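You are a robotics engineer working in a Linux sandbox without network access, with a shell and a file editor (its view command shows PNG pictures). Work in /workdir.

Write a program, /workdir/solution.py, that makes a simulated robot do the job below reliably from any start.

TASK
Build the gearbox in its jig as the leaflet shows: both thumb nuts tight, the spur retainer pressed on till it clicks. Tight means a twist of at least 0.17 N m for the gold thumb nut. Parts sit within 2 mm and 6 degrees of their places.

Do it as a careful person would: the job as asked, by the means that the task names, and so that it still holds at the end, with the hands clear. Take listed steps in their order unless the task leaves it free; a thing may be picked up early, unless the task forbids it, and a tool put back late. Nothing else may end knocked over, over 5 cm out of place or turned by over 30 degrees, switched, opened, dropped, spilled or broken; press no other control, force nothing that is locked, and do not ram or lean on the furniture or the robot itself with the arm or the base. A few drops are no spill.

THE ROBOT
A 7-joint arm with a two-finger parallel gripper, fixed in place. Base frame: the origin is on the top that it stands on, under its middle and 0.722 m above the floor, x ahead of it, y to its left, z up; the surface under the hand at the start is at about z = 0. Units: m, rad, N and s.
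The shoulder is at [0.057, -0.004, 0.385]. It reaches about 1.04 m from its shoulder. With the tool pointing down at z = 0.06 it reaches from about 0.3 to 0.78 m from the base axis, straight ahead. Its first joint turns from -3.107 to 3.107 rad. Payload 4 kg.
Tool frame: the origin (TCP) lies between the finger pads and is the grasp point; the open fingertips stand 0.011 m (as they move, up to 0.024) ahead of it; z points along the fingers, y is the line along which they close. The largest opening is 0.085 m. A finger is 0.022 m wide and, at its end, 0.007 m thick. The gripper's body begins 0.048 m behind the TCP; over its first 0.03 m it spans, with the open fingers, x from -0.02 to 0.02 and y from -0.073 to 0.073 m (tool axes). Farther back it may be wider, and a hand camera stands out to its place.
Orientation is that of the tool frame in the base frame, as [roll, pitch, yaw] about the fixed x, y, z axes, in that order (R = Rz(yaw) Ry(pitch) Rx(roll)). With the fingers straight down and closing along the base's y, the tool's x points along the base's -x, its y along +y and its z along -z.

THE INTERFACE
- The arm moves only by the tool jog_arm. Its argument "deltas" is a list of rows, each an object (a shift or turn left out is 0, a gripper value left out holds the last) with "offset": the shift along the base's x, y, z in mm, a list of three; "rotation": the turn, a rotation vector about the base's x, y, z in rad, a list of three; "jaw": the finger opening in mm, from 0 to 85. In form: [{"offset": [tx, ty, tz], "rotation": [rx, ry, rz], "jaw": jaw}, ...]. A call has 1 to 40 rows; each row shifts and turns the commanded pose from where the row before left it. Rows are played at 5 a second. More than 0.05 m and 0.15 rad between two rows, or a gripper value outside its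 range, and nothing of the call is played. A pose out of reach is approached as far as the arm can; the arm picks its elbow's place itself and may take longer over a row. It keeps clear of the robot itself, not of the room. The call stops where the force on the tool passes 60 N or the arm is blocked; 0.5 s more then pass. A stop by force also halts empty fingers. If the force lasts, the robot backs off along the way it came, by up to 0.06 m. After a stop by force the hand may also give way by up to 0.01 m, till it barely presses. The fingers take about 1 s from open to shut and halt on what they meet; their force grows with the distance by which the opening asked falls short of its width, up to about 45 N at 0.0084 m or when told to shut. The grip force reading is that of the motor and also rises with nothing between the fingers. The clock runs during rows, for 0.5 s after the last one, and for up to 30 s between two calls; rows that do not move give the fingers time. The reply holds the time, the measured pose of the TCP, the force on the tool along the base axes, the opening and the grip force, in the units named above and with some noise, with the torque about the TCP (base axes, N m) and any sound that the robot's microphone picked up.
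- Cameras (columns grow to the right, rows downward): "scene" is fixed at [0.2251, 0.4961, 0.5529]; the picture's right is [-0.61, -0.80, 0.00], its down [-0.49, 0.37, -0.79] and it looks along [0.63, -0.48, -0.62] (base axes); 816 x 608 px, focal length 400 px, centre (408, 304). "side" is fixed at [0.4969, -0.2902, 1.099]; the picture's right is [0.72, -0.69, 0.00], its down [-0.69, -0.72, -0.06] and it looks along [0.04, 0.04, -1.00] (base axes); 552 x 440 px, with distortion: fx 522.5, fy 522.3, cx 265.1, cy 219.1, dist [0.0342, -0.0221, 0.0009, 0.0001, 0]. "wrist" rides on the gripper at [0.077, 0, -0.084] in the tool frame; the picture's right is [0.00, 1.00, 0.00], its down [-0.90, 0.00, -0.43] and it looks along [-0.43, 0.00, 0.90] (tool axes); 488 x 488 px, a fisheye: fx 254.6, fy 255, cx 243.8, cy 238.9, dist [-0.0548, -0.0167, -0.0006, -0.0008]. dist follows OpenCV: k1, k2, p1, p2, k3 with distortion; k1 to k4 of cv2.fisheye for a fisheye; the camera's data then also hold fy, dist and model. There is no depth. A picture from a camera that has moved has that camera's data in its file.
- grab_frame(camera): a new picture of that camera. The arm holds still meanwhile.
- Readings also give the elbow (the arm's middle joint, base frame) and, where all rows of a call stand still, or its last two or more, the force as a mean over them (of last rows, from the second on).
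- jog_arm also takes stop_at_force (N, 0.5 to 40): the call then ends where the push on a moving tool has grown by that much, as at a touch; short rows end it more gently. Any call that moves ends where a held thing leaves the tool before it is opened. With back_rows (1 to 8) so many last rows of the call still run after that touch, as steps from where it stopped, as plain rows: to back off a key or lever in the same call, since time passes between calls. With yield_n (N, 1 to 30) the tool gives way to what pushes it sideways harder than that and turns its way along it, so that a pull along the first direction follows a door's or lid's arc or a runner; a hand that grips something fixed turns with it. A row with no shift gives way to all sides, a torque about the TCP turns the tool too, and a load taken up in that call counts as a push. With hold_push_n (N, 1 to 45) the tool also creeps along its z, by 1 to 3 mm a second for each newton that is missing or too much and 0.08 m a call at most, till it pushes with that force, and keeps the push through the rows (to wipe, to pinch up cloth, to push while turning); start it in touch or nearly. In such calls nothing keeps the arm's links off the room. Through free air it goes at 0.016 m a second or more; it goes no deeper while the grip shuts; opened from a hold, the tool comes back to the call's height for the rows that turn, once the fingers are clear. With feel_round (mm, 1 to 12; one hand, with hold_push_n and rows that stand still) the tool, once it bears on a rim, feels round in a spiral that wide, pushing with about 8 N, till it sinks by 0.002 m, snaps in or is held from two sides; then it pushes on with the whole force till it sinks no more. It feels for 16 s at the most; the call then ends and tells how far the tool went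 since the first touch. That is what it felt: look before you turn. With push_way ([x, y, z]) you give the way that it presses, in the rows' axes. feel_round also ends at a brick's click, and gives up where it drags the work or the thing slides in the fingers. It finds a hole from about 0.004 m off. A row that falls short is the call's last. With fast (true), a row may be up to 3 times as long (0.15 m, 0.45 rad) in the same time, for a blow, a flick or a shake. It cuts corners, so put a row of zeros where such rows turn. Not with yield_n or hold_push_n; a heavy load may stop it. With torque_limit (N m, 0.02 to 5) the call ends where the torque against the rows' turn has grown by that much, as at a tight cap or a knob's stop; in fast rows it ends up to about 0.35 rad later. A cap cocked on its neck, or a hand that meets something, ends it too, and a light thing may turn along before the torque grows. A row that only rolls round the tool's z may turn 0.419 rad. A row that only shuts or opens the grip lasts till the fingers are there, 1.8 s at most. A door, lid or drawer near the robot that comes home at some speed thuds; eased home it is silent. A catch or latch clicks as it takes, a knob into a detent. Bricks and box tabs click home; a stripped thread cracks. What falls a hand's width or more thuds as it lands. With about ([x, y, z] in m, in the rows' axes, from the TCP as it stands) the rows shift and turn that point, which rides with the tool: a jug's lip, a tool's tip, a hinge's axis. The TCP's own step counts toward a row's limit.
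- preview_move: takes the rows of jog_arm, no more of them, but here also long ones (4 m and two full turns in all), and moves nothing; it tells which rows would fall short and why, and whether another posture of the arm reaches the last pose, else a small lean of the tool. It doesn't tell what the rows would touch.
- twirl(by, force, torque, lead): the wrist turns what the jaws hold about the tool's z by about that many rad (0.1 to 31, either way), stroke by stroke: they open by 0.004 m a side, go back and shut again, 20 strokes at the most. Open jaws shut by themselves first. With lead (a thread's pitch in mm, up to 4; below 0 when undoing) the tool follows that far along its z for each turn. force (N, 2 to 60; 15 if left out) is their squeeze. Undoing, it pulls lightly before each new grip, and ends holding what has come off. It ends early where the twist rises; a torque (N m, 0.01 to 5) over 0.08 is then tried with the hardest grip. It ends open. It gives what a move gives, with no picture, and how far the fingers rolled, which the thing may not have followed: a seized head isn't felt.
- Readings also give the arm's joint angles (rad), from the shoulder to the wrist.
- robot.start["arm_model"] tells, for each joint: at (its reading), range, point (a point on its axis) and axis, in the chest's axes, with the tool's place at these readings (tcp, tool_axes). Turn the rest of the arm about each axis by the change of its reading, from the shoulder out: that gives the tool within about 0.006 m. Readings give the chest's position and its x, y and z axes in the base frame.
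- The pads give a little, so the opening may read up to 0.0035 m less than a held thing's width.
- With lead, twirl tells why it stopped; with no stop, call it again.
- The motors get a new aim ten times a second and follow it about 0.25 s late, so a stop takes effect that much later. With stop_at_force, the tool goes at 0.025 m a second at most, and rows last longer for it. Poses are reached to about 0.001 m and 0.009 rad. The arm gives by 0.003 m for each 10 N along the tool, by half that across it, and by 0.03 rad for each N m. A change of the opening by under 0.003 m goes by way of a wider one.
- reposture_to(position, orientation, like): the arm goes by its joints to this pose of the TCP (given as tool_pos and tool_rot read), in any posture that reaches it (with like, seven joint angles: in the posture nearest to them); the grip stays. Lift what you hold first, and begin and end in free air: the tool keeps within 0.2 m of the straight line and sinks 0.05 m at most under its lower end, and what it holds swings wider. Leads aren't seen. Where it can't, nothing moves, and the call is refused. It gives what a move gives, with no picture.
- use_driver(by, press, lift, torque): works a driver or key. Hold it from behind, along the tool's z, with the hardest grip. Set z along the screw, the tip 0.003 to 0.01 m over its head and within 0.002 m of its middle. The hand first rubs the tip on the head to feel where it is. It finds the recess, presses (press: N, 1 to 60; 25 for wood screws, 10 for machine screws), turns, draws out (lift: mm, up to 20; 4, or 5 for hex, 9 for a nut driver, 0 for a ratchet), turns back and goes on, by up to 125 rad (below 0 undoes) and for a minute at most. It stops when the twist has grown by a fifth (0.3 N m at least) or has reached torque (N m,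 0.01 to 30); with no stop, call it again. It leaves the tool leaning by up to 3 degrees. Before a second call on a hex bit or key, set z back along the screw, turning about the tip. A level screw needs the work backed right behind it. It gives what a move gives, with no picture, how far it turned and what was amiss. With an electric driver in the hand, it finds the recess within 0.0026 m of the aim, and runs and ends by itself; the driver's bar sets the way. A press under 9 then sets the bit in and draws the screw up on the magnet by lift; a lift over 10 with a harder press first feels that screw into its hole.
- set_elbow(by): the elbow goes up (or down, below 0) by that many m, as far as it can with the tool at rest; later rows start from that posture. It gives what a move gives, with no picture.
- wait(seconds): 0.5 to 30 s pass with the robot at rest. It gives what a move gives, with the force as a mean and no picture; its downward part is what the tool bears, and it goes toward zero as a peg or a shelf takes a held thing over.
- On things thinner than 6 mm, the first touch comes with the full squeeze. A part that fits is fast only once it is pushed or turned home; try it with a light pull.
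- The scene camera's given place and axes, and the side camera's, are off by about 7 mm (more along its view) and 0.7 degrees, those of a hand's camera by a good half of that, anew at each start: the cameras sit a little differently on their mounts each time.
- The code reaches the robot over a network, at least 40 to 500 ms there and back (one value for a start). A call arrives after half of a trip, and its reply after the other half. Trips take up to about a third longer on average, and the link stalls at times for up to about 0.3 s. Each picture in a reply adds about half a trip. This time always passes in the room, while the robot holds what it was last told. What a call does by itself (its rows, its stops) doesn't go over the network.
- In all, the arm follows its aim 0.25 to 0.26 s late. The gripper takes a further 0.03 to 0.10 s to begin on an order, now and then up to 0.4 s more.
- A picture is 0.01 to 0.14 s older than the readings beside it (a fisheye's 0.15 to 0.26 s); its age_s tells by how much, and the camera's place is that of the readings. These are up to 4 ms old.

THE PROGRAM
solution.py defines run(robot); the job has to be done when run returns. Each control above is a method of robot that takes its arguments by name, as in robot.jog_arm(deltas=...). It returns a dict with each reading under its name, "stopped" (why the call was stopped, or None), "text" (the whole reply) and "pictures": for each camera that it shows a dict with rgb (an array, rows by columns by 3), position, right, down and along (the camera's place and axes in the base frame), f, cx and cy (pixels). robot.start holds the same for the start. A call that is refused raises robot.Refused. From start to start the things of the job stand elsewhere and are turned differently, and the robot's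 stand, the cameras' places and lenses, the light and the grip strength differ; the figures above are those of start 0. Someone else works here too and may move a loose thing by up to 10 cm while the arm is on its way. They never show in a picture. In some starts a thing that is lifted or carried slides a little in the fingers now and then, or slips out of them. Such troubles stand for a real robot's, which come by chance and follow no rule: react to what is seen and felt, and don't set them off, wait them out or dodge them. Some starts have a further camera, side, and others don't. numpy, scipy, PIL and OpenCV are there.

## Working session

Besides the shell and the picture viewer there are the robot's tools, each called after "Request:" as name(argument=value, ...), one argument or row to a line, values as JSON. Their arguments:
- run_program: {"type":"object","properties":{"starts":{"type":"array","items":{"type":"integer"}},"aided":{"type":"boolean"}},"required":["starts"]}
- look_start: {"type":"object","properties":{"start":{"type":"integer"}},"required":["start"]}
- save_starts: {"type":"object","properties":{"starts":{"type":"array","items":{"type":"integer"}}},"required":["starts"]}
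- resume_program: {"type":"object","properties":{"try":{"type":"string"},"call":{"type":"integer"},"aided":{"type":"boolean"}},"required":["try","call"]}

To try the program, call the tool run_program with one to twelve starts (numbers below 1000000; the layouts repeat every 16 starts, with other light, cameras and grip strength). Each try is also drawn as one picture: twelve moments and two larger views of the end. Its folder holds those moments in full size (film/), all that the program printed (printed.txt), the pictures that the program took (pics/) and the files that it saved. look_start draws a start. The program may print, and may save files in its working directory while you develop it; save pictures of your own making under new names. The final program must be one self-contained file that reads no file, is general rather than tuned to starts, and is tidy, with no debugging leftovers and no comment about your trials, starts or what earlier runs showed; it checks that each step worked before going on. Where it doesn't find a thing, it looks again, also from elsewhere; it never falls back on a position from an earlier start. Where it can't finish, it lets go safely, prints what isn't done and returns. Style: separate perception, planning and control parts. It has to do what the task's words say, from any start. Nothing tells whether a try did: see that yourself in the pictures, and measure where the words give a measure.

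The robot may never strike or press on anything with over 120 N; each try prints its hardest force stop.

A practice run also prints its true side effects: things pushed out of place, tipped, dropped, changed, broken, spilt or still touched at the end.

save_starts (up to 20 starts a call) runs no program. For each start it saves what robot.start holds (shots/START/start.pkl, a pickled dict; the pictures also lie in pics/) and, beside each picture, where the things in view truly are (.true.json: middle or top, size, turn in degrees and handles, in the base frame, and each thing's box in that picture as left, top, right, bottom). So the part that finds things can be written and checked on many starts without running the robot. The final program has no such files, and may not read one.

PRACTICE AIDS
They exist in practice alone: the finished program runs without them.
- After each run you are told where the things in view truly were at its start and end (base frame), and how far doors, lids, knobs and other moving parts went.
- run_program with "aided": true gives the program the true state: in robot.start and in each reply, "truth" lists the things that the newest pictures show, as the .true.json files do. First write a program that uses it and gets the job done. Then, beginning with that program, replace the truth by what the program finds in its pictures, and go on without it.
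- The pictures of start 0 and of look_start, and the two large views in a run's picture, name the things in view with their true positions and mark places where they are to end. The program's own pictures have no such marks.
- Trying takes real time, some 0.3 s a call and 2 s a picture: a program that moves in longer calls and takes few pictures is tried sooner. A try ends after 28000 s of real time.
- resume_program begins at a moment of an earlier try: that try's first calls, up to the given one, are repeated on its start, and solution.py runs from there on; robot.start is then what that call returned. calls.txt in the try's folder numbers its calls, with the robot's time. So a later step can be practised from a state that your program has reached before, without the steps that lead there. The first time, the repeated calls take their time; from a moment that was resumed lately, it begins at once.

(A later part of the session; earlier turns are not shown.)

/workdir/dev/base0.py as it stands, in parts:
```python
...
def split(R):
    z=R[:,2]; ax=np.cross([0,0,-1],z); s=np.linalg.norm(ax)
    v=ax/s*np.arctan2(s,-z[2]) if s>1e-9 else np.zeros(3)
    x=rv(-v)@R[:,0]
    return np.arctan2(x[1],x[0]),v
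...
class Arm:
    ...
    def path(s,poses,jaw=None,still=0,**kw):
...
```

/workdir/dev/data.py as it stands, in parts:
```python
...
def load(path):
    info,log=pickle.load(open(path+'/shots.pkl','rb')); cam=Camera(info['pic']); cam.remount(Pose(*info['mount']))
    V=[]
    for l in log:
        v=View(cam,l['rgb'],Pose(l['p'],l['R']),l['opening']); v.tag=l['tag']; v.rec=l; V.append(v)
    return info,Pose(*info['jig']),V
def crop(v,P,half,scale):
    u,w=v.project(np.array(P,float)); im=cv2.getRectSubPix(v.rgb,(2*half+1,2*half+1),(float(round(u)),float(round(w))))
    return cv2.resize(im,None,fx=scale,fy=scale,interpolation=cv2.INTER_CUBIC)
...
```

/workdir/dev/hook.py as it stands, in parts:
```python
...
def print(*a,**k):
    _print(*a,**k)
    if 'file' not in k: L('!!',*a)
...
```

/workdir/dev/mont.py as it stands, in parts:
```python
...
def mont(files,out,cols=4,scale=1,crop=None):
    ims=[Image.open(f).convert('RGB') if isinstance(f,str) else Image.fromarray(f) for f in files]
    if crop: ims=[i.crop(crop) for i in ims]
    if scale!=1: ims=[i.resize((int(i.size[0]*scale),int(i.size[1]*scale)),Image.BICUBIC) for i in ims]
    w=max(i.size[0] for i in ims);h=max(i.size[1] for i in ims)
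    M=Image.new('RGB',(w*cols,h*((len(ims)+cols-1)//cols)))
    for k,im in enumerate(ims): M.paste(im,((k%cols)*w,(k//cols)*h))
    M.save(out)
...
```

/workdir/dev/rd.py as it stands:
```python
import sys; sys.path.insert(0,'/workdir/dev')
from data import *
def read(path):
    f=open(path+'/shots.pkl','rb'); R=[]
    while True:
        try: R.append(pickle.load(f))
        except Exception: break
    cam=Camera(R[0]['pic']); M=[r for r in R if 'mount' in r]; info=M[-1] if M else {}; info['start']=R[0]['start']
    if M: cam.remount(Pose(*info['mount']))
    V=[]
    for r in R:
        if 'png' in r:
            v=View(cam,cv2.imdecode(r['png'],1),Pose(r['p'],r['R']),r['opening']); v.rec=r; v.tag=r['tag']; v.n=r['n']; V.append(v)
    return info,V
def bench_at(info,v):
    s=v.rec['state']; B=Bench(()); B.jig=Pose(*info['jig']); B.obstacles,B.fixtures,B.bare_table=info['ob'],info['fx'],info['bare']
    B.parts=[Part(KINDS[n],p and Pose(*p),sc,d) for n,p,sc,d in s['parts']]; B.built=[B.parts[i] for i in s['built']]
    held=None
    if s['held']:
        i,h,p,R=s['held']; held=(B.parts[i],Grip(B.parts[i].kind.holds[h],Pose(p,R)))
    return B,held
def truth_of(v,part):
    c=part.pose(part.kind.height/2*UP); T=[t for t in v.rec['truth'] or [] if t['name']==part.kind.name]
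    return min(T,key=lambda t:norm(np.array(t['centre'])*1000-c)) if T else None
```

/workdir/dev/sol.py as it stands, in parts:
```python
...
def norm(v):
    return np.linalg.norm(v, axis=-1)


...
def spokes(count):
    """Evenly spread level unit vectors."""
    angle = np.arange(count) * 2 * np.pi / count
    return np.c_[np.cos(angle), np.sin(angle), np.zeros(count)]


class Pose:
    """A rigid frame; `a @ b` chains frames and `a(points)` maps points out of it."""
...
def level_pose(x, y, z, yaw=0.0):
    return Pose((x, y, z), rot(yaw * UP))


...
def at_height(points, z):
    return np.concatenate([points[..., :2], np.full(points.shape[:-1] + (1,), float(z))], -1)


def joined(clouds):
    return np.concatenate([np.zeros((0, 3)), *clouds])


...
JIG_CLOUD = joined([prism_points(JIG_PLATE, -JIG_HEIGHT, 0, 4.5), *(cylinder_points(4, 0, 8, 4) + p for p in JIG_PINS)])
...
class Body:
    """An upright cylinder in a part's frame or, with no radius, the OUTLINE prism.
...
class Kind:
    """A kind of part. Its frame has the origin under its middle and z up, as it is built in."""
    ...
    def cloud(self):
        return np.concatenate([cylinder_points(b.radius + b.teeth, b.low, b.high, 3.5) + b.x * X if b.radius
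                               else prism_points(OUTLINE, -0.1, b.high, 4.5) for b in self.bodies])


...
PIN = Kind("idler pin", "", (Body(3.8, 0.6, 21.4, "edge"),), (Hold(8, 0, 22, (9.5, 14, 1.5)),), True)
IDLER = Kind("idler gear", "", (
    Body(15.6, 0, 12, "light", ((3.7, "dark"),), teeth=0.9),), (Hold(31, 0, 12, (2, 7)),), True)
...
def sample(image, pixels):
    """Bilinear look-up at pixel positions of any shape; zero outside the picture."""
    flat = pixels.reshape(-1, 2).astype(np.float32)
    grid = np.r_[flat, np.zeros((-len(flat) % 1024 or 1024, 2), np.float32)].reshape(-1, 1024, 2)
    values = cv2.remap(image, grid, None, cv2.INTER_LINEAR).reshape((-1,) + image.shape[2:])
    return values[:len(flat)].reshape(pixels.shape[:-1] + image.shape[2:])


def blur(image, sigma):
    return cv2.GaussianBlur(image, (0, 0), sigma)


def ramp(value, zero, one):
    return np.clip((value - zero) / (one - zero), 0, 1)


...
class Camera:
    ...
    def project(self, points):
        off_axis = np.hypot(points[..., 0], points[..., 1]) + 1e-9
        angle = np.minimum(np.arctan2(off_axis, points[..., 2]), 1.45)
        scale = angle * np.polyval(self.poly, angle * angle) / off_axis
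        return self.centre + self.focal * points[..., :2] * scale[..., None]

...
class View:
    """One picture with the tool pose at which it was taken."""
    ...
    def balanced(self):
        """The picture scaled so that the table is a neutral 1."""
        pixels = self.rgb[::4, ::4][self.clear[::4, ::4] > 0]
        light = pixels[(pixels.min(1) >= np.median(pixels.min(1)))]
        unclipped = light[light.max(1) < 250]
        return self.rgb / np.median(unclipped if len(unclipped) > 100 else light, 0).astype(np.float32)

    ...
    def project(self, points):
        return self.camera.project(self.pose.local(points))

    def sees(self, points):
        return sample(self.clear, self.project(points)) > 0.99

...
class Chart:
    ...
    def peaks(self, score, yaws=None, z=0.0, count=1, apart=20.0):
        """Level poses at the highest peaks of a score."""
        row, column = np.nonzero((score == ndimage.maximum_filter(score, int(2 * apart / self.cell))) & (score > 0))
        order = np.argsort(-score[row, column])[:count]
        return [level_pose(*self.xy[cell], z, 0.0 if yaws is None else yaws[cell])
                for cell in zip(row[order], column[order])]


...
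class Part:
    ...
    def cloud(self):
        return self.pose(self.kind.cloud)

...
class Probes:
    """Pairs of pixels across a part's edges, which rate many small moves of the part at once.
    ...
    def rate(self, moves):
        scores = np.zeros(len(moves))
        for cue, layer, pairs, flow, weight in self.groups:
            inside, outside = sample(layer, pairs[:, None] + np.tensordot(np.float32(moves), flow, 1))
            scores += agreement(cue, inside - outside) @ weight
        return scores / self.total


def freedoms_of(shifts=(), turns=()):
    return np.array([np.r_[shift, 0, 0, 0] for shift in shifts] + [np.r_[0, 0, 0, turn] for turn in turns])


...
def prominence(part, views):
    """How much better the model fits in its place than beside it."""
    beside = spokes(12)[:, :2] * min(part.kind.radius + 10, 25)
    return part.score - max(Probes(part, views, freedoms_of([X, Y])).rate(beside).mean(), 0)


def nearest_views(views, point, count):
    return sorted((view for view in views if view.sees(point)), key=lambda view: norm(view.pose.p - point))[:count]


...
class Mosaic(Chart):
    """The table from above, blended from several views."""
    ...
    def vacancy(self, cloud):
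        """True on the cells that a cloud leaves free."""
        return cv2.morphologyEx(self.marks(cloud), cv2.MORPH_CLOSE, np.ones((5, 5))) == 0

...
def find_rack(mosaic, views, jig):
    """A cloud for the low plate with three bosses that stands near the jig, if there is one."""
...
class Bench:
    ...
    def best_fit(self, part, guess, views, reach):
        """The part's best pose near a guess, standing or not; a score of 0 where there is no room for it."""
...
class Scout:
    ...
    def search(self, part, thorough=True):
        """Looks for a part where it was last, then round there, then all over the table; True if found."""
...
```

```bash
cd /workdir && awk '/===== 3/,/===== 4/' runs/016_start42/log.txt | cut -c1-200 | head -40; grep -h "inspect.*idler pin True" runs/01[45]_start*/log.txt | grep -v "ERR \[ *-\?[01]\.[0-9 ] *-\?[01]\." | cut -c1-200
```

```text
 545.5 ===== 3 idler pin call 292 cpu 97
 550.1   gearbox #61 True 2 s0.57 play [-0.3 -0.7]  ERR [-0.5 -0.5 -0.5] ttilt 0 dyaw 0.4
 550.1  plan  direct True w 8 lean 0 tip 9.5 q [ 0.2  0.9  0.   1.9 -0.   0.4 -1.7]
 556.1   refit #62 confirm True idler pin s0.51 at [502.1  67.2  10.7] tilt 0 ERR [ 0.1  0.2 -0.3] ttilt 0
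 567.2   grasp True 8 7.5 34.5 F [-0.2  0.1  0.1]
 569.8   SLID jog_arm t 571.6 [ -3.4 -14.2  54.7] tilt 90 open 19.6
 571.6 !! FORCED DROP idler pin at [-122.3   11.5   36. ]
 571.6 !! idler pin: forced
 582.6  inspect #64 idler pin True guess [494.7  59.5  11. ] 0.00 | idler pin s0.50 at [500.3  56.    3.8] tilt 90 ERR [-0.7  0.  -0.2] ttilt 90
 582.6  plan  direct False w 8 lean 50 tip 1.5 q [ 0.1  1.4  0.   0.9 -0.1  1.6 -0.1]
 595.3   refit #65 confirm True idler pin s0.52 at [501.1  56.4   3.8] tilt 90 ERR [ 0.1  0.4 -0.2] ttilt 90
 605.7   grasp True 8 7.5 34.7 F [-0.1  0.  -0.2]
 607.3   >> reposture_to stopped: the held thing left the tool F [0.6, 0.1, 1.7]
 607.3   SLID reposture_to t 610.3 [79.3  6.6 75.3] tilt 90 open 0.0
 610.3 !! idler pin: it slipped out of the fingers
 623.0  inspect #67 idler pin False guess [514.5  84.3  11. ] 0.00 | idler pin s-0.07 at [486.3  93.2  10.7] tilt 0 ERR [-105.7    0.2    6.7] ttilt 90
 658.2  inspect #72 idler pin True guess [446.2   5.4  32. ] 0.35 | idler pin s0.30 at [446.4  11.1  30.7] tilt 0 ERR [-145.6  -81.9   26.7] ttilt 90
 658.2  plan  direct True w 8 lean 0 tip 9.5 q [ 0.   0.8  0.   2.1 -0.   0.2  1.6]
 668.2   refit #73 confirm True idler pin s0.60 at [445.6  13.7  30.7] tilt 0 ERR [-146.4  -79.3   26.7] ttilt 90
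 678.7   grasp False 8 0.2 28.5 F [-0.1 -0.1  0.1]
 681.6 !! idler pin: the fingers did not get hold of it
 703.3  inspect #76 idler pin True guess [445.6  13.7  31. ] 0.00 | idler pin s0.27 at [446.8  19.4  31.7] tilt 0 ERR [-145.2  -73.6   27.7] ttilt 90
 703.3  plan  direct True w 8 lean 0 tip 9.5 q [ 0.   0.8  0.   2.1 -0.   0.2  1.6]
 713.5   refit #77 confirm True idler pin s0.63 at [446.2  24.9  31.7] tilt 0 ERR [-145.8  -68.1   27.7] ttilt 90
 713.5  plan  direct True w 8 lean 0 tip 9.5 q [ 0.   0.8  0.   2.1 -0.   0.2  1.4]
 720.1   refit #78 confirm True idler pin s0.56 at [447.1  25.2  31.7] tilt 0 ERR [-144.9  -67.8   27.7] ttilt 90
 720.1  plan  direct True w 8 lean 0 tip 9.5 q [ 0.   0.8  0.   2.1 -0.   0.3  1.8]
 727.0   refit #79 confirm True idler pin s0.52 at [446.4  26.   31.7] tilt 0 ERR [-145.6  -67.    27.7] ttilt 90
 727.0 !! idler pin: there is no room to take hold of it
 768.7  inspect #82 idler pin True guess [446.4  26.   32. ] 0.00 | idler pin s0.29 at [435.3   6.5  79. ] tilt 20 ERR [-156.7  -86.5   75. ] ttilt 90
 768.7  plan  direct False w 8 lean 0 tip 9.5 q [0.3 0.7 0.  2.2 1.1 0.4 0.3]
 777.9   refit #83 confirm False idler pin s0.09 at [434.    7.4  79. ] tilt 20 ERR [-158.   -85.6   75. ] ttilt 90
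 791.7  inspect #85 idler pin True guess [435.3   6.6  79.2] 0.00 | idler pin s0.45 at [445.2   9.4  31.7] tilt 0 ERR [-146.8  -83.6   27.7] ttilt 90
 791.7 !! idler pin: the idler pin is not where it was seen
 791.7  plan  direct True w 8 lean 0 tip 9.5 q [ 0.   0.8  0.   2.1 -0.   0.2 -1.6]
 799.3   refit #86 confirm True idler pin s0.57 at [448.7   1.5  31.7] tilt 0 ERR [-143.3  -91.5   27.7] ttilt 90
 808.3   grasp False 8 0.0 28.1 F [0.2 0.  0.2]
 811.2 !! idler pin: the fingers did not get hold of it
 833.1  inspect #89 idler pin False guess [448.7   1.5  32. ] 0.00 | idler pin s0.23 at [440.6   6.3  31.7] tilt 0 ERR [-151.4  -86.7   27.7] ttilt 90
 870.5  inspect #94 idler pin False guess [368.8 -85.5  32. ] 0.47 | idler pin s0.19 at [370.2 -79.7  30.7] tilt 0 ERR [-221.8 -172.7   26.7] ttilt 90
 294.3  inspect #46 idler pin True guess [ 710.8 -109.9   11. ] 0.39 | idler pin s0.54 at [ 712.3 -106.9    6.2] tilt 31 ERR [-137.7   38.1   -4.8] ttilt 0
 463.2  inspect #59 idler pin True guess [ 712.3 -107.1    6.5] 0.00 | idler pin s0.52 at [ 712.1 -106.9    6.2] tilt 31 ERR [-137.9   38.1   -4.8] ttilt 0
 490.6  inspect #62 idler pin True guess [ 712.  -107.     6.5] 0.00 | idler pin s0.50 at [ 713.2 -105.8    3.9] tilt 31 ERR [-136.8   39.2   -7.1] ttilt 0
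 507.4  inspect #65 idler pin True guess [ 713.1 -106.     4.2] 0.00 | idler pin s0.54 at [ 713.1 -105.8    3.9] tilt 31 ERR [-136.9   39.2   -7.1] ttilt 0
 524.8  inspect #68 idler pin True guess [ 713.  -105.9    4.2] 0.00 | idler pin s0.53 at [ 713.  -105.8    3.9] tilt 31 ERR [-137.    39.2   -7.1] ttilt 0
 553.3  inspect #71 idler pin True guess [ 712.9 -105.9    4.2] 0.00 | idler pin s0.51 at [ 713.3 -105.7    3.9] tilt 31 ERR [-136.7   39.3   -7.1] ttilt 0
 584.5  inspect #74 idler pin True guess [ 713.2 -105.8    4.2] 0.00 | idler pin s0.52 at [ 713.2 -105.9    3.9] tilt 31 ERR [-136.8   39.1   -7.1] ttilt 0
 616.2  inspect #77 idler pin True guess [ 713.1 -106.     4.2] 0.00 | idler pin s0.53 at [ 713.3 -106.     3.9] tilt 31 ERR [-136.7   39.    -7.1] ttilt 0
```

```bash
cd /workdir && cat > tmp/t63.py <<'E'
# gathers the pin inspections of logged runs
import sys,re; sys.path.insert(0,'/workdir/dev')
from rd import *
out=[]
for r in sorted(glob.glob('runs/01[456]_start*')):
    L=[l for l in open(r+'/log.txt') if ' inspect #' in l]
    if not any('idler pin' in l for l in L): continue
    info,V=read(r); prev=-1
    for l in L:
        n=int(re.search(r'#(\d+)',l).group(1))
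        m=re.search(r'inspect #\d+ idler pin (True|False) .*\| .* s(-?[\d.]+) at \[(.*?)\] tilt (\d+) ERR \[(.*?)\] ttilt (\d+)',l)
        if m and float(m.group(2))>.15:
            W=[v for v in V[max(prev+1,n-2):n+1] if v.tag.startswith('inspect')]
            B,_=bench_at(info,W[-1]); B.gearbox=B.jig; pin=[p for p in B.parts if p.kind is PIN][0]
            c=np.array(m.group(3).split(),float); e=np.array(m.group(5).split(),float)
            f=B.best_fit(pin,Part(PIN,level_pose(*c[:2],0)),W,6)
            out.append((r[5:],n,np.hypot(*e[:2])<5,f.pose,[(v.rgb,v.tool,v.opening) for v in W],W[0].camera))
        prev=n
for o in out: o[-1].masks={}
pickle.dump(out,open('tmp/pins.pkl','wb')); print(len(out))
E
time python3 tmp/t63.py; cat > tmp/t64.py <<'E'
import sys,re; sys.path.insert(0,'/workdir/dev')
from rd import *
P=pickle.load(open('tmp/pins.pkl','rb'))
DK=Kind("idler pin", "", (Body(3.8, 0.6, 21.4, "dark"),), ())
ims=[]; seen=set()
for r,n,good,pose,W,cam in sorted(P,key=lambda o:o[2]):
    key=(r,tuple((pose(PIN.middle)/15).round()))
    if key in seen: continue
    seen.add(key)
    W=[View(cam,*w) for w in W]; p=Part(PIN,pose); F=freedoms_of([X,Y])
    s=Probes(p,W,F).rate(np.zeros((1,2)))[0]; p.score=s
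    d=Probes(Part(DK,pose),W,F).rate(np.zeros((1,2)))[0]
    b=Probes(p,W,F).rate(spokes(24)[:,:2]*13.8)
    ring=at_height(np.concatenate([spokes(24)*k for k in (14,20,26)])+p.middle,p.cloud[:,2].min())
    br=np.concatenate([sample(v.balanced.min(-1),v.project(ring))[v.sees(ring)] for v in W])
    print(r,n,int(good),'t%2.0f s%.2f prom %.2f dark %.2f max %.2f bright %.2f %.2f'%(np.degrees(pose.tilt),s,prominence(p,W),d,s-b.max(),np.mean(br>.75),np.median(br)),[round(Probes(p,[v],F).rate(np.zeros((1,2)))[0],2).item() for v in W])
    if not good or len(ims)<48: ims+= [crop(v,p.middle,30,2) for v in W[:2]]
mont(ims,'tmp/a.png',12)
E
python3 tmp/t64.py
```

```text
95
014_start11 23 0 t 0 s0.35 prom 0.23 dark 0.11 max 0.11 bright 0.61 0.93 [0.45, 0.26, 0.38]
014_start11 26 0 t 0 s0.25 prom 0.13 dark 0.11 max 0.02 bright 0.47 0.74 [0.41, 0.05, 0.32]
014_start11 29 0 t 0 s0.26 prom 0.15 dark 0.10 max 0.02 bright 0.50 0.75 [0.44, 0.05, 0.33]
014_start11 46 0 t 0 s0.21 prom 0.14 dark 0.08 max 0.09 bright 0.91 0.95 [0.04, 0.54, 0.03]
014_start11 52 0 t 0 s0.21 prom 0.14 dark 0.08 max 0.09 bright 0.92 0.92 [0.04, 0.53, 0.05]
015_start20 46 0 t31 s0.74 prom 0.55 dark 0.44 max 0.48 bright 0.04 0.59 [0.69, 0.8]
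015_start20 59 0 t30 s0.69 prom 0.51 dark 0.49 max 0.46 bright 0.04 0.60 [0.63, 0.78]
016_start33 43 0 t 0 s0.28 prom 0.14 dark 0.13 max 0.03 bright 0.38 0.68 [0.4, 0.12, 0.38]
016_start36 31 0 t90 s0.37 prom 0.27 dark 0.26 max 0.09 bright 0.55 0.80 [0.31, 0.38, 0.42]
016_start36 53 0 t90 s0.39 prom 0.27 dark 0.02 max 0.21 bright 0.47 0.71 [0.29, 0.39, 0.5]
016_start42 72 0 t 0 s0.48 prom 0.24 dark 0.10 max 0.06 bright 0.10 0.61 [0.52, 0.48, 0.46]
016_start42 82 0 t 0 s0.42 prom 0.19 dark 0.02 max -0.04 bright 0.14 0.62 [0.5, 0.56, 0.22]
016_start42 94 0 t90 s0.43 prom 0.23 dark 0.01 max 0.04 bright 0.17 0.61 [0.51, 0.4, 0.4]
016_start42 96 0 t 0 s0.52 prom 0.38 dark 0.19 max 0.25 bright 0.92 0.95 [0.68, 0.4]
014_start0 22 1 t 0 s0.52 prom 0.46 dark 0.31 max 0.39 bright 0.98 0.99 [0.53, 0.5]
014_start1 22 1 t 0 s0.54 prom 0.39 dark -0.13 max 0.28 bright 0.76 0.78 [0.67, 0.47]
014_start10 47 1 t 0 s0.44 prom 0.39 dark 0.29 max 0.34 bright 0.96 0.93 [0.42, 0.46]
014_start11 85 1 t 0 s0.50 prom 0.41 dark 0.21 max 0.34 bright 0.93 0.91 [0.5, 0.5]
014_start13 23 1 t 0 s0.48 prom 0.43 dark 0.22 max 0.38 bright 0.99 1.01 [0.46, 0.49]
014_start13 40 1 t 0 s0.49 prom 0.33 dark 0.16 max 0.20 bright 0.99 0.94 [0.45, 0.51]
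014_start14 22 1 t 0 s0.47 prom 0.43 dark 0.22 max 0.38 bright 0.99 1.04 [0.44, 0.48]
014_start2 23 1 t 0 s0.47 prom 0.42 dark 0.20 max 0.35 bright 0.97 0.99 [0.51, 0.45]
014_start3 25 1 t 0 s0.45 prom 0.39 dark 0.24 max 0.35 bright 0.98 0.98 [0.45, 0.44]
014_start5 22 1 t 0 s0.46 prom 0.42 dark 0.17 max 0.40 bright 0.99 1.00 [0.47, 0.44]
014_start6 22 1 t 0 s0.52 prom 0.44 dark 0.27 max 0.37 bright 0.97 1.01 [0.49, 0.54]
014_start7 23 1 t 0 s0.47 prom 0.41 dark 0.16 max 0.37 bright 0.96 0.94 [0.44, 0.41, 0.54]
014_start9 22 1 t 0 s0.56 prom 0.50 dark 0.18 max 0.44 bright 0.86 0.96 [0.55, 0.57]
015_start0 28 1 t 0 s0.48 prom 0.42 dark 0.30 max 0.35 bright 0.98 0.99 [0.48, 0.48]
015_start14 28 1 t 0 s0.47 prom 0.42 dark 0.27 max 0.37 bright 0.99 1.03 [0.45, 0.48]
015_start19 28 1 t 0 s0.44 prom 0.40 dark 0.16 max 0.33 bright 0.97 0.97 [0.43, 0.46]
015_start2 29 1 t 0 s0.48 prom 0.43 dark 0.17 max 0.36 bright 0.97 0.99 [0.49, 0.48]
015_start24 28 1 t24 s0.57 prom 0.43 dark 0.13 max 0.28 bright 0.42 0.71 [0.56, 0.57]
015_start25 28 1 t 0 s0.58 prom 0.51 dark 0.19 max 0.43 bright 0.82 0.93 [0.57, 0.6]
015_start27 33 1 t 0 s0.44 prom 0.35 dark 0.30 max 0.23 bright 0.93 0.98 [0.42, 0.45]
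015_start28 28 1 t 0 s0.59 prom 0.48 dark -0.16 max 0.41 bright 0.57 0.83 [0.58, 0.6]
015_start31 28 1 t 0 s0.53 prom 0.46 dark 0.19 max 0.39 bright 0.97 1.02 [0.55, 0.51]
015_start7 28 1 t 0 s0.43 prom 0.38 dark 0.18 max 0.30 bright 0.96 0.96 [0.45, 0.42]
016_start33 26 1 t 0 s0.59 prom 0.43 dark -0.22 max 0.28 bright 0.46 0.71 [0.7, 0.53]
016_start33 47 1 t90 s0.55 prom 0.49 dark 0.42 max 0.35 bright 0.92 0.97 [0.56, 0.55]
016_start33 50 1 t 0 s0.54 prom 0.50 dark 0.29 max 0.43 bright 0.99 0.99 [0.53, 0.55]
016_start34 28 1 t 0 s0.43 prom 0.38 dark 0.25 max 0.32 bright 0.97 1.00 [0.4, 0.45]
016_start34 44 1 t90 s0.56 prom 0.49 dark 0.33 max 0.39 bright 0.97 1.00 [0.55, 0.56]
016_start34 47 1 t 0 s0.46 prom 0.42 dark 0.29 max 0.36 bright 0.97 0.97 [0.42, 0.5]
016_start37 28 1 t 0 s0.54 prom 0.48 dark 0.29 max 0.45 bright 0.98 0.99 [0.61, 0.51]
016_start37 44 1 t90 s0.51 prom 0.43 dark 0.27 max 0.31 bright 0.85 0.90 [0.49, 0.52]
016_start38 29 1 t 0 s0.56 prom 0.47 dark 0.27 max 0.38 bright 0.98 1.00 [0.55, 0.56]
016_start38 42 1 t90 s0.54 prom 0.45 dark 0.17 max 0.35 bright 0.99 0.93 [0.52, 0.55]
016_start38 45 1 t 0 s0.52 prom 0.47 dark 0.27 max 0.38 bright 0.98 0.97 [0.49, 0.54]
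016_start39 29 1 t 0 s0.45 prom 0.39 dark 0.16 max 0.36 bright 0.96 0.98 [0.48, 0.43]
016_start39 56 1 t90 s0.54 prom 0.45 dark -0.01 max 0.36 bright 0.98 0.95 [0.57, 0.52]
016_start39 59 1 t 0 s0.49 prom 0.36 dark 0.20 max 0.26 bright 0.92 0.93 [0.48, 0.5]
016_start40 28 1 t24 s0.60 prom 0.45 dark 0.12 max 0.31 bright 0.41 0.70 [0.61, 0.6]
016_start40 69 1 t90 s0.53 prom 0.45 dark 0.27 max 0.39 bright 0.94 0.87 [0.53, 0.53]
016_start40 72 1 t 0 s0.51 prom 0.45 dark 0.21 max 0.36 bright 0.74 0.81 [0.45, 0.54]
016_start40 75 1 t90 s0.53 prom 0.42 dark 0.20 max 0.22 bright 0.90 0.95 [0.56, 0.5]
016_start40 78 1 t 0 s0.48 prom 0.43 dark 0.35 max 0.34 bright 0.98 0.96 [0.36, 0.55]
016_start40 81 1 t 0 s0.53 prom 0.47 dark 0.32 max 0.39 bright 0.98 0.99 [0.51, 0.54]
016_start41 32 1 t 0 s0.54 prom 0.48 dark 0.18 max 0.38 bright 0.83 0.93 [0.55, 0.52]
016_start41 48 1 t90 s0.57 prom 0.44 dark 0.08 max 0.36 bright 0.67 0.90 [0.55, 0.6]
016_start42 28 1 t 0 s0.51 prom 0.44 dark 0.18 max 0.38 bright 0.88 0.91 [0.48, 0.53]
016_start42 64 1 t90 s0.58 prom 0.45 dark 0.11 max 0.34 bright 0.78 0.86 [0.63, 0.55]
016_start44 28 1 t 0 s0.53 prom 0.42 dark -0.21 max 0.36 bright 0.58 0.86 [0.48, 0.56]
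016_start44 45 1 t 0 s0.50 prom 0.33 dark -0.10 max 0.23 bright 0.50 0.75 [0.46, 0.46, 0.56]
016_start45 31 1 t 0 s0.47 prom 0.42 dark 0.29 max 0.38 bright 1.00 1.01 [0.44, 0.5]
016_start45 55 1 t90 s0.54 prom 0.40 dark 0.36 max 0.27 bright 0.97 1.06 [0.48, 0.58]
016_start45 58 1 t 0 s0.53 prom 0.46 dark 0.20 max 0.41 bright 0.97 0.96 [0.48, 0.55]
016_start47 30 1 t 0 s0.42 prom 0.38 dark 0.24 max 0.33 bright 0.99 1.01 [0.46, 0.4]
016_start47 50 1 t90 s0.53 prom 0.44 dark 0.38 max 0.30 bright 0.97 0.95 [0.47, 0.58]
016_start47 60 1 t90 s0.46 prom 0.39 dark 0.37 max 0.33 bright 0.97 0.95 [0.45, 0.46]
016_start47 63 1 t 0 s0.46 prom 0.36 dark 0.23 max 0.26 bright 0.97 0.93 [0.41, 0.5]
real	1m32.204s
user	1m28.338s
sys	0m3.136s
```

View /workdir/tmp/a.png

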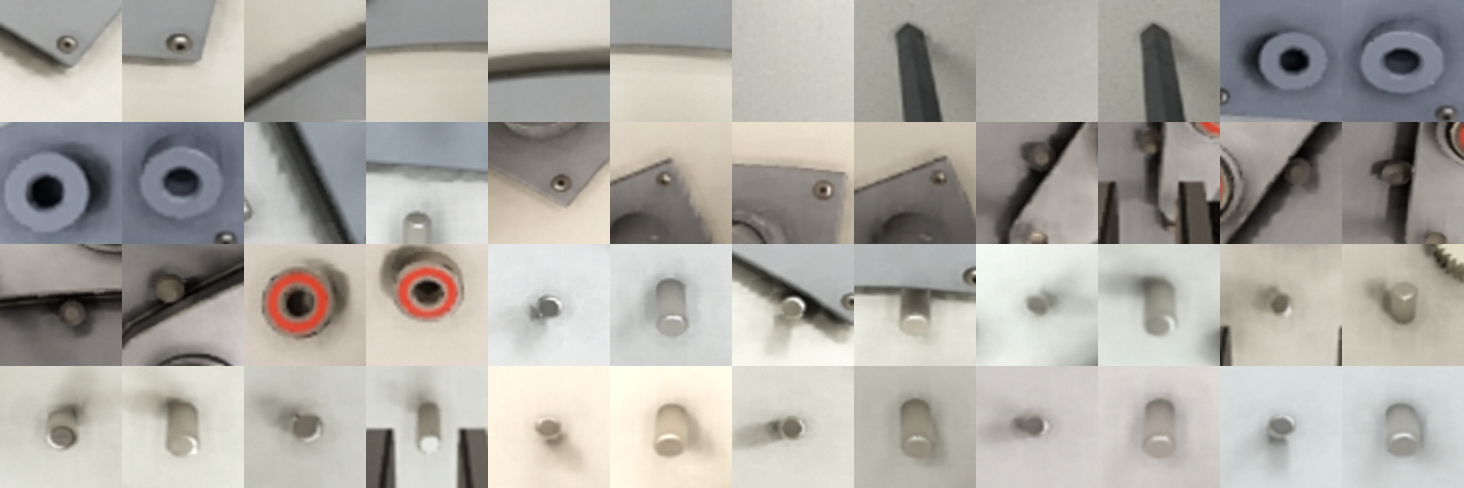

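```bash
cd /workdir && grep -h "idler pin" runs/016_start40/log.txt | head -3 | cut -c1-200; cat > tmp/t65.py <<'E'
import sys; sys.path.insert(0,'/workdir/dev')
from rd import *
cv2.setNumThreads(1)
R=sorted(glob.glob('runs/01[456]_start*'))
for r in R[int(sys.argv[1])::2]:
    info,V=read(r); jig=Pose(*info['jig']); V0=V[:[v.n for v in V if v.tag.startswith('calib')][-1]+1]
    S=[v for v in V0 if v.tag.startswith(('stereo','map_h'))][::2]+[v for v in V0 if v.tag.startswith('calib')]
    TT=[t for v in S for t in v.rec['truth'] or []]
    B,_=bench_at(info,V[len(V0)]); M=Mosaic(S,B.obstacles,jig.p,540); B.fixtures=joined([find_rack(M,S,jig),jig(JIG_CLOUD)]); o=[]
    for kind in (PIN,IDLER):
        c=[np.array(t['centre'])*1000 for t in TT if t['name']==kind.name]
        if not c: continue
        part=[p for p in B.parts if p.kind is kind][0]; vac=M.vacancy(B.cloud(part))
        br=blur(M.image.min(-1),25/M.cell)
        busy=blur(norm(M.edges),15/M.cell)
        for sc in (M.specks*vac, M.specks*ndimage.minimum_filter(vac,5)*ramp(br,.65,.9), M.specks*ndimage.minimum_filter(vac,9)*ramp(br,.65,.9), M.specks*ramp(blur(np.float32(vac&M.seen),4),.7,1)*ramp(br,.65,.9)):
            C=M.peaks(sc,count=200,apart=10); k=[(i,round(norm((p.p-c[0])[:2]))) for i,p in enumerate(C) if norm((p.p-c[0])[:2])<13][:1]
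            o.append('%3d/%-2d'%k[0] if k else '   -  ')
        o.append('|')
    print('%-12s'%r[5:],*o,flush=True)
E
(python3 tmp/t65.py 0 > tmp/o1.txt & python3 tmp/t65.py 1 > tmp/o2.txt; wait); cat tmp/o1.txt tmp/o2.txt | sort
```

```text
 170.1  inspect #28 idler pin True guess [485.3 247.6  11. ] 0.00 | idler pin s0.44 at [485.4 249.2   7.4] tilt 24 ERR [-0.6  1.2 -3.6] ttilt 0
 557.9 ===== 3 idler pin call 293 cpu 106
 569.4   refit #67 confirm True idler pin s0.54 at [485.  249.5   7.4] tilt 24 ERR [-1.   1.5 -3.6] ttilt 0
014_start0     9/5    3/5    1/5    0/5  |   0/2    0/2    0/2    0/2  |
014_start1     6/6   11/4     -    18/4  |   0/1    0/1    0/1    0/1  |
014_start10   10/6    2/6    2/6    1/6  |   0/2    0/2    0/2    0/2  |
014_start11   13/10   6/10   2/10   0/10 |   3/3    2/3    1/3    0/3  |
014_start13   20/7   11/7    8/7    2/7  |   0/1    3/1    2/1    0/1  |
014_start14   26/9    8/9    3/9    1/9  |   0/1    0/1    0/1    0/1  |
014_start2    18/4   11/4    4/4    1/4  |   0/2    0/2    0/2    0/2  |
014_start3     6/4    2/4    0/4    1/4  |   0/1    0/3    0/3    0/3  |
014_start5    16/7    6/7    3/7    0/7  |   0/2    0/2    0/2    0/2  |
014_start6    67/0     -      -      -   |   0/3    0/3    0/3    0/3  |
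014_start7    10/5    6/6    2/6    1/6  |   0/1    0/1    0/1    0/1  |
014_start9     5/6    4/6    1/6    2/6  |   0/2     -      -      -   |
015_start0    17/5    4/5    2/5    0/5  |   0/0    0/0    0/0    0/0  |
015_start10   14/6    2/6    2/6    1/6  |   0/2    0/2    0/2    0/2  |
015_start14   23/8    7/8    3/8    1/8  |   0/1    0/1    0/1    0/1  |
015_start19   11/4    4/4    1/4    1/4  |   0/1    0/1    0/1    0/1  |
015_start2    22/4   10/6    3/6    1/6  |   0/1    0/1    0/1    0/1  |
015_start20   53/9   12/9   10/9    7/8  |   1/2    1/2    0/2    1/2  |
015_start24    3/7   40/7     -    57/7  |   0/1    0/1    0/1    0/1  |
015_start25   12/6   15/6   12/6    6/6  |   0/2     -      -      -   |
015_start27   18/9    6/9    1/9    1/9  |  12/3    4/3    1/3    0/3  |
015_start28    0/3    4/1     -    26/1  |   0/1    0/3    0/3    0/3  |
015_start31    6/7    2/7    0/7    0/7  |   0/2    0/2    0/2    0/2  |
015_start7     9/6    6/6    2/6    1/6  |   0/1    0/1    0/1    0/1  |
016_start33    3/4    8/4     -    27/3  |   0/2    0/2    0/2    0/2  |
016_start34   16/4    7/4    2/4    1/4  |   0/1    0/1    0/1    0/1  |
016_start36   59/10  15/10   5/10   5/10 |   0/1    0/1    0/1    0/1  |
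016_start37    9/7    4/7    1/7    0/7  |   0/1    0/1    0/1    0/1  |
016_start38   39/12    -      -      -   |   0/3    0/3    0/3    0/3  |
016_start39   18/5    7/5    3/5    0/5  |   0/1    0/1    0/1    0/1  |
016_start40    3/7   43/7     -    64/7  |   0/1    0/1    0/1    0/1  |
016_start41   11/6   12/6    9/6    2/6  |   0/2     -      -      -   |
016_start42   13/7    2/7    1/7    0/7  |   0/3    0/3    0/3    0/3  |
016_start44    0/3    1/1     -    25/1  |   0/3    1/3    0/3    0/3  |
016_start45   16/7   10/7    6/7    0/7  |   0/1    1/1    0/1    0/1  |
016_start47    9/7    3/7    1/7    0/7  |   2/2    1/2    0/2    0/2  |
```

```bash
cd /workdir && sed -i 's/^        for sc in (M.specks.*/        iso=ramp(blur(np.float32(vac\&M.seen),4),.7,1); calm=1\/(blur(abs(M.detail[...,0]),10)+.01)\n        for sc in (M.specks*vac*(.3+iso*ramp(br,.65,.9)), M.specks*vac*(.3+iso), M.specks*vac*calm, M.specks*vac*calm*(.5+iso)):/' tmp/t65.py; (python3 tmp/t65.py 0 > tmp/o1.txt & python3 tmp/t65.py 1 > tmp/o2.txt; wait); cat tmp/o1.txt tmp/o2.txt | sort | awk '{split($2,a,"/");split($3,b,"/");split($4,c,"/");split($5,d,"/"); if (a[1]>3||b[1]>3||c[1]>3||d[1]>3||$0~/ - /) print}'
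```

```text
014_start0     0/5    2/5    7/5    1/5  |   0/2    0/2    0/2    0/2  |
014_start1    11/4   39/4   10/6   47/4  |   0/1    0/1    0/2    0/2  |
014_start10    1/6    7/6    6/8    2/8  |   0/2    0/2    1/2    1/2  |
014_start11    1/10   4/10   3/11   0/11 |   0/3    0/3    6/3    1/3  |
014_start13    2/7    6/7    7/7    1/7  |   0/1    0/1    0/1    0/1  |
014_start14    3/9    7/9   10/6    1/6  |   0/1    0/1    0/1    0/1  |
014_start2     2/4    5/4   13/4    4/4  |   0/2    0/2    0/2    0/2  |
014_start3     2/4    2/4    5/4    0/4  |   0/3    0/1    0/3    0/3  |
014_start6      -    36/0   74/2   40/2  |   0/3    0/3    1/3    0/3  |
014_start7     2/6    2/5    7/5    0/5  |   0/1    0/1    1/1    0/1  |
015_start0     0/5    2/5    7/5    1/5  |   0/0    0/0    0/0    0/0  |
015_start10    1/6   10/6    9/5    3/5  |   0/2    0/2    1/2    1/2  |
015_start14    3/8    6/8   10/8    1/8  |   0/1    0/1    0/1    0/1  |
015_start19    3/4    2/4    5/4    1/4  |   0/1    0/1    0/1    0/1  |
015_start2     2/6    5/4   13/6    4/6  |   0/1    0/1    0/1    0/1  |
015_start20   15/8   27/8   13/9   12/8  |   1/2    1/2    1/2    1/2  |
015_start24    8/7   24/7    7/8   30/8  |   0/1    0/1    1/1    0/1  |
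015_start25    6/6    3/6    5/6    0/6  |   2/2    0/2    0/2    0/2  |
015_start27    1/9    6/9    6/9    1/9  |   1/3    4/3   15/5    4/5  |
015_start28    3/3   16/3    0/3    1/3  |   0/3    0/1    1/3    0/3  |
015_start7     3/6    2/6    7/6    0/6  |   0/1    0/1    1/1    0/1  |
016_start33   12/4   21/4   13/4   46/4  |   0/2    0/2    0/2    0/2  |
016_start34    2/4    8/4   12/4    6/4  |   0/1    0/1    1/1    0/1  |
016_start36    7/10  18/10  18/10  10/10 |   0/1    0/1    0/1    0/1  |
016_start38     -    14/12    -      -   |   0/3    0/3    1/3    0/3  |
016_start39    1/5    5/5   10/5    1/5  |   0/1    0/1    0/1    0/1  |
016_start40    9/7   34/7   13/7   44/7  |   0/1    0/1    0/1    0/1  |
016_start41    4/6    2/6    3/6    0/6  |   1/2    0/2    0/2    0/2  |
016_start42    0/7    2/7    8/7    1/7  |   0/3    0/3    0/3    0/3  |
016_start44    2/3   12/3    0/3    1/3  |   0/3    0/3    0/3    0/3  |
016_start45    1/7    2/7    5/7    0/7  |   0/1    0/1    0/1    0/1  |
```

```bash
cd /workdir && grep -h "idler pin" runs/016_start38/log.txt | head -3 | cut -c1-200; cat > tmp/t60.py <<'E'
import sys; sys.path.insert(0,'/workdir/dev')
from rd import *
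ims=[]
for r in ('016_start38','014_start6'):
    info,V=read('/workdir/runs/'+r); jig=Pose(*info['jig']); V0=V[:[v.n for v in V if v.tag.startswith('calib')][-1]+1]
    S=[v for v in V0 if v.tag.startswith(('stereo','map_h'))][::2]+[v for v in V0 if v.tag.startswith('calib')]
    c=[np.array(t['centre'])*1000 for v in S for t in v.rec['truth'] if t['name']==PIN.name][0]; print(c)
    M=Mosaic(S,info['ob'],c,100)
    ims+=[cv2.resize(a,(303,303)) for a in (np.uint8(np.clip(M.image*200,0,255)),np.dstack([np.uint8(np.clip(M.specks*40000,0,255))]*3))]+[crop(v,c,50,3) for v in nearest_views(S,c,3)]
mont(ims,'/workdir/tmp/a.png',5)
E
python3 tmp/t60.py
```

```text
 233.7  inspect #29 idler pin True guess [ 177.  -841.5   11. ] 0.00 | idler pin s0.52 at [ 176.9 -843.2   10.7] tilt 0 ERR [-0.1 -0.2 -0.3] ttilt 0
 392.9 ===== 3 idler pin call 182 cpu 60
 402.6   refit #40 confirm True idler pin s0.43 at [ 177.8 -843.1   10.7] tilt 0 ERR [ 0.8 -0.1 -0.3] ttilt 0
[ 177. -843.   11.]
[ 177. -843.   11.]
```

View /workdir/tmp/a.png

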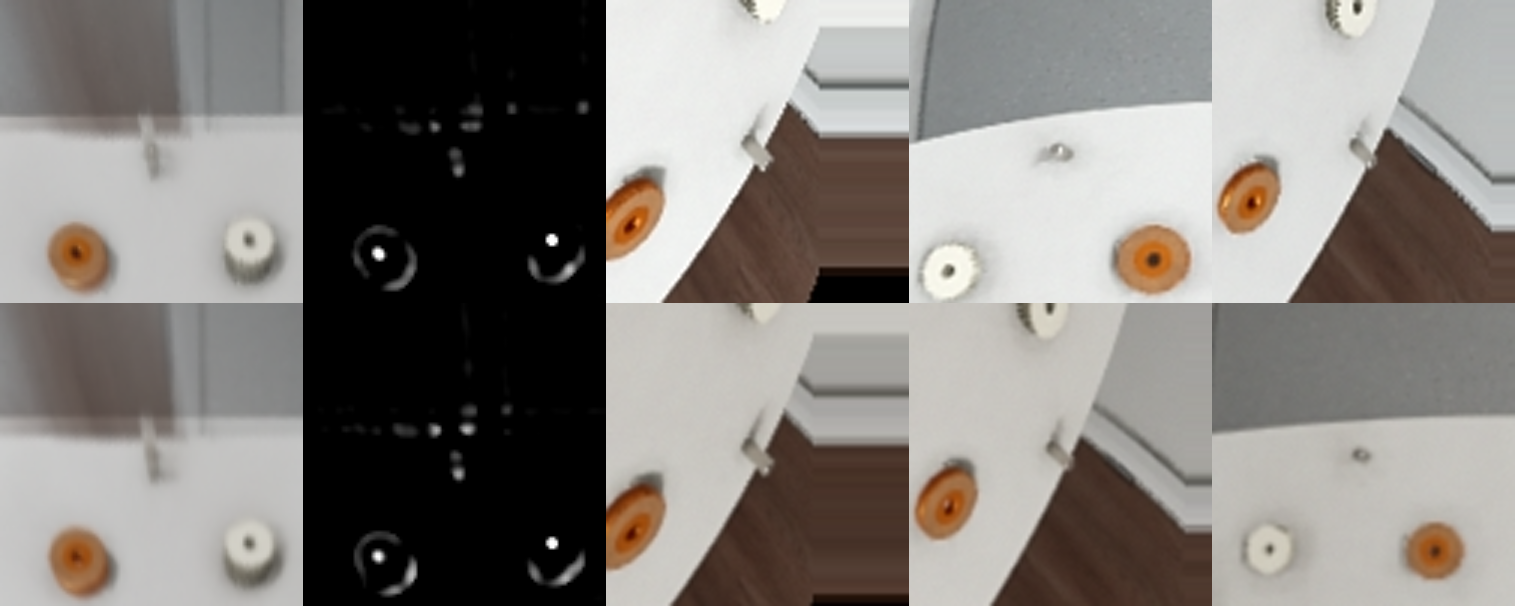

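```bash
cd /workdir && for s in 33 44; do echo "--- $s"; awk '/===== 14/,0' runs/016_start$s/log.txt | cut -c1-190 | head -34; done; grep -h -B1 REFUSED runs/016_start{38,39,40,45}/log.txt | cut -c1-200 | head -50
```

```text
--- 33
1677.2 ===== 14 spur retainer call 747 cpu 113
1677.2  plan  direct True w 16.5 lean 40 tip 3.0 q [ 1.4  1.1  0.   1.9 -0.5  0.8 -0.1]
1690.3   refit #106 confirm True spur retainer s0.68 at [-17.  253.8   7. ] tilt 0 ERR [-0.  -0.2  0. ] ttilt 0
1698.2   grasp True 16.5 17.0 30.0 F [ 0.1 -0.   0.6]
1701.3   >> jog_arm heard: thud F [0.0, -0.3, -0.1]
1701.3   SLID jog_arm t 1703.6 [  6.2  77.6 129.7] tilt 180 open 28.8
1703.6 !! FORCED DROP spur retainer at [-227.8   -2.9   91. ]
1703.6 !! spur retainer: forced
1728.6  inspect #108 spur retainer False guess [ 43.4 316.9   7. ] 0.00 | spur retainer s0.00 at [ 33.1 306.6   7. ] tilt 0 ERR [-53.9  59.6  -0. ] ttilt 180
1728.6   REFUSED reposture_to [-0.02516007377934905, 0.35191635215827577, 0.203] it found no way there; nothing moved
1728.6   REFUSED reposture_to [-0.042192098140533735, 0.3605981270658335, 0.22579129706461232] it found no way there; nothing moved
1728.6   REFUSED reposture_to [-0.0034529529700811352, 0.3408515290485395, 0.18593316411882413] it found no way there; nothing moved
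1770.9  inspect #112 spur retainer True guess [ 86.4 246.8   7. ] 0.63 | spur retainer s0.66 at [ 86.9 246.9   7. ] tilt 180 ERR [-0.1 -0.1  0. ] ttilt 180
1770.9  plan  direct False w 16.5 lean 140 tip -8.6 q [ 1.2  1.1  0.   1.8 -0.2  0.9 -0.1]
1781.1   refit #113 confirm True spur retainer s0.58 at [ 87.3 248.1   7. ] tilt 180 ERR [0.3 1.1 0. ] ttilt 180
1789.4   grasp True 16.5 16.7 31.1 F [-0.2 -0.   0.1]
1801.3   touch [0.  0.1 7.9] F [0.2 0.3 1.7]
1817.4  inspect #115 spur retainer True guess [292.5 364.4   7. ] 0.00 | spur retainer s0.71 at [292.9 364.7   7. ] tilt 180 ERR [-0.1 -0.3  0. ] ttilt 180
1817.4  plan  direct False w 16.5 lean 120 tip -10.4 q [ 0.3  1.4  0.   2.2  1.2 -1.2  0.5]
1837.4   refit #116 confirm True spur retainer s0.67 at [292.2 364.7   7. ] tilt 180 ERR [-0.8 -0.3  0. ] ttilt 180
1847.7   grasp True 16.5 16.4 30.9 F [-0.   0.1  1. ]
1858.4   touch [ 0.5 -0.1  8.2] F [-0.7  0.1  0.5]
1880.2  inspect #118 spur retainer True guess [365.  400.1   7. ] 0.00 | spur retainer s0.70 at [365.1 400.1   7. ] tilt 180
1880.2  plan  direct False w 16.5 lean 120 tip -10.4 q [ 1.5  1.3  0.   1.9 -1.4 -1.1 -0.1]
1887.4 !! spur retainer: there is no clear way for the arm
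1887.4  plan  direct False w 16.5 lean 120 tip -10.4 q [ 0.4  1.4  0.   2.2  0.9 -1.3  0.3]
1905.5   refit #119 confirm False spur retainer s0.00 at [365.5 400.2   7. ] tilt 180 ERR [-78.5  58.2   0. ] ttilt 180
1924.8  inspect #121 spur retainer False guess [365.1 400.1   7. ] 0.00 | spur retainer s0.00 at [368.9 392.9   7. ] tilt 180 ERR [-75.1  50.9   0. ] ttilt 180
1943.3  inspect #125 spur retainer True guess [444.1 342.7   7. ] 0.51 | spur retainer s0.65 at [444.6 342.3   7. ] tilt 180 ERR [0.6 0.3 0. ] ttilt 180
1943.3 !! spur retainer: the spur retainer is not where it was seen
1943.3  plan  direct False w 16.5 lean 120 tip -10.4 q [ 1.3  1.3  0.   1.9 -1.4 -1.1 -0. ]
1963.0   refit #126 confirm True spur retainer s0.61 at [444.6 342.8   7. ] tilt 180 ERR [0.6 0.8 0. ] ttilt 180
1973.3   grasp True 16.5 16.6 30.4 F [0.1 0.  0.1]
1976.4   REFUSED reposture_to [0.3883174918121157, 0.35399750753397596, 0.16007503323787495] it found no way there; nothing moved
--- 44
1597.6 ===== 14 spur retainer call 734 cpu 128
1597.6   place shift [-0.3 -0.6  0. ]
1597.6  plan  direct True w 16.5 lean 0 tip 3.0 q [-1.   0.9  0.   2.3 -0.  -0.  -1.4]
1604.2   refit #108 confirm True spur retainer s0.63 at [ 233.6 -269.     7. ] tilt 0 ERR [-0.4 -0.   0. ] ttilt 0
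1613.6   grasp True 16.5 16.8 37.6 F [ 0. -0. -0.]
1616.3   >> jog_arm heard: thud F [-1.0, 0.0, -0.5]
1616.3   SLID jog_arm t 1618.2 [  1.8  41.9 101.9] tilt 180 open 28.6
1618.2 !! FORCED DROP spur retainer at [-182.2   24.8   89.9]
1618.2 !! spur retainer: forced
1629.4  inspect #110 spur retainer False guess [ 226.1 -314.     7. ] 0.00 | spur retainer s0.00 at [ 215.8 -324.3    7. ] tilt 0 ERR [25.8  4.7  0. ] ttilt 180
1644.5  inspect #114 spur retainer True guess [ 190.4 -328.8    7. ] 0.66 | spur retainer s0.66 at [ 189.6 -328.6    7. ] tilt 180 ERR [-0.4  0.4  0. ] ttilt 180
1644.5   place shift [-0.3 -0.6  0. ]
1644.5  plan  direct False w 16.5 lean 120 tip -10.4 q [-2.1  1.5  0.   2.3  1.3 -1.1  0.7]
1650.0 !! spur retainer: there is no clear way for the arm
1650.0   place shift [-0.3 -0.6  0. ]
1650.0  plan  direct False w 16.5 lean 130 tip -9.8 q [-0.4  1.3  0.   2.3 -1.3 -0.9 -0.5]
1650.0 !! spur retainer: there is no clear way for the arm
1650.0   place shift [-0.3 -0.6  0. ]
1650.0  plan  direct False w 16.5 lean 140 tip -8.6 q [-1.8  1.1  0.   2.1 -1.4  0.7  0.2]
1672.0   refit #115 confirm True spur retainer s0.67 at [ 190.9 -328.7    7. ] tilt 180 ERR [0.9 0.3 0. ] ttilt 180
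1681.8   grasp True 16.5 16.6 37.4 F [0.3 0.1 0.1]
1692.3   touch [-0.5 -0.   7.6] F [-0.5  1.1  0.5]
1708.2  inspect #117 spur retainer True guess [ 314.5 -384.9    7. ] 0.00 | spur retainer s0.72 at [ 315.1 -384.9    7. ] tilt 180
1708.2   place shift [-0.3 -0.6  0. ]
1708.2  plan  direct False w 16.5 lean 120 tip -10.4 q [-0.3  1.3  0.   2.  -1.4 -1.1 -0.2]
1714.1 !! spur retainer: there is no clear way for the arm
1714.1   place shift [-0.3 -0.6  0. ]
1714.1  plan  direct False w 16.5 lean 120 tip -10.4 q [-1.6  1.4  0.   2.3  0.9 -1.3  0.5]
1714.1 !! spur retainer: there is no clear way for the arm
1714.1   place shift [-0.3 -0.6  0. ]
1714.1  plan  direct False w 16.5 lean 120 tip -10.4 q [-1.7  1.3  0.   2.   1.4 -1.1  0.2]
1714.1 !! spur retainer: there is no clear way for the arm
1714.1   place shift [-0.3 -0.6  0. ]
1714.1  plan  direct False w 16.5 lean 130 tip -9.8 q [-0.5  1.3  0.   2.3 -0.8 -1.1 -0.4]
 458.8   grasp True 8 7.8 34.7 F [-0.3  0.  -0. ]
 460.6   REFUSED reposture_to [0.15143028514238563, -0.592992835503753, 0.17] it found no way there; nothing moved
--
 892.9   touch [-0.5 -0.5  9. ] F [ 0.7 -0.6  2.1]
 901.0   REFUSED reposture_to [0.062236662170346346, -0.5468330012460212, 0.05205316411882416] it found no way there; nothing moved
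--
1504.8   grasp True 22 21.2 41.9 F [-0.1  0.2  0.1]
1510.1   REFUSED reposture_to [0.49039458014815807, 0.15070107020925824, 0.2767958838697408] it found no way there; nothing moved
--
 744.7   touch [0.8 0.3 9. ] F [-0.2 -0.4  0.1]
 749.0   REFUSED reposture_to [0.4483563263883282, -0.02527775799018891, 0.13003999999999996] it found no way there; nothing moved
--
2182.0   grasp True 16.5 16.5 40.3 F [-0.1 -0.5 -0.1]
2186.2   REFUSED reposture_to [0.6059483759022727, 0.07527179798576683, 0.12876807863351972] it found no way there; nothing moved
2186.2 !! spur retainer: reposture_to was refused: it found no way there; nothing moved
2186.2   REFUSED reposture_to [0.5333735147462263, 0.04002578213628583, 0.18876807863351971] it found no way there; nothing moved
2186.2 !! spur retainer: reposture_to was refused: it found no way there; nothing moved
2188.8   REFUSED reposture_to [0.5333735147462263, 0.04002578213628583, 0.12876807863351972] it found no way there; nothing moved
--
 750.2   grasp True 8 7.6 28.0 F [-0.4  0.1  1.3]
 754.9   REFUSED reposture_to [0.2856263645469074, 0.5135551367057738, 0.16272687406738498] it found no way there; nothing moved
```

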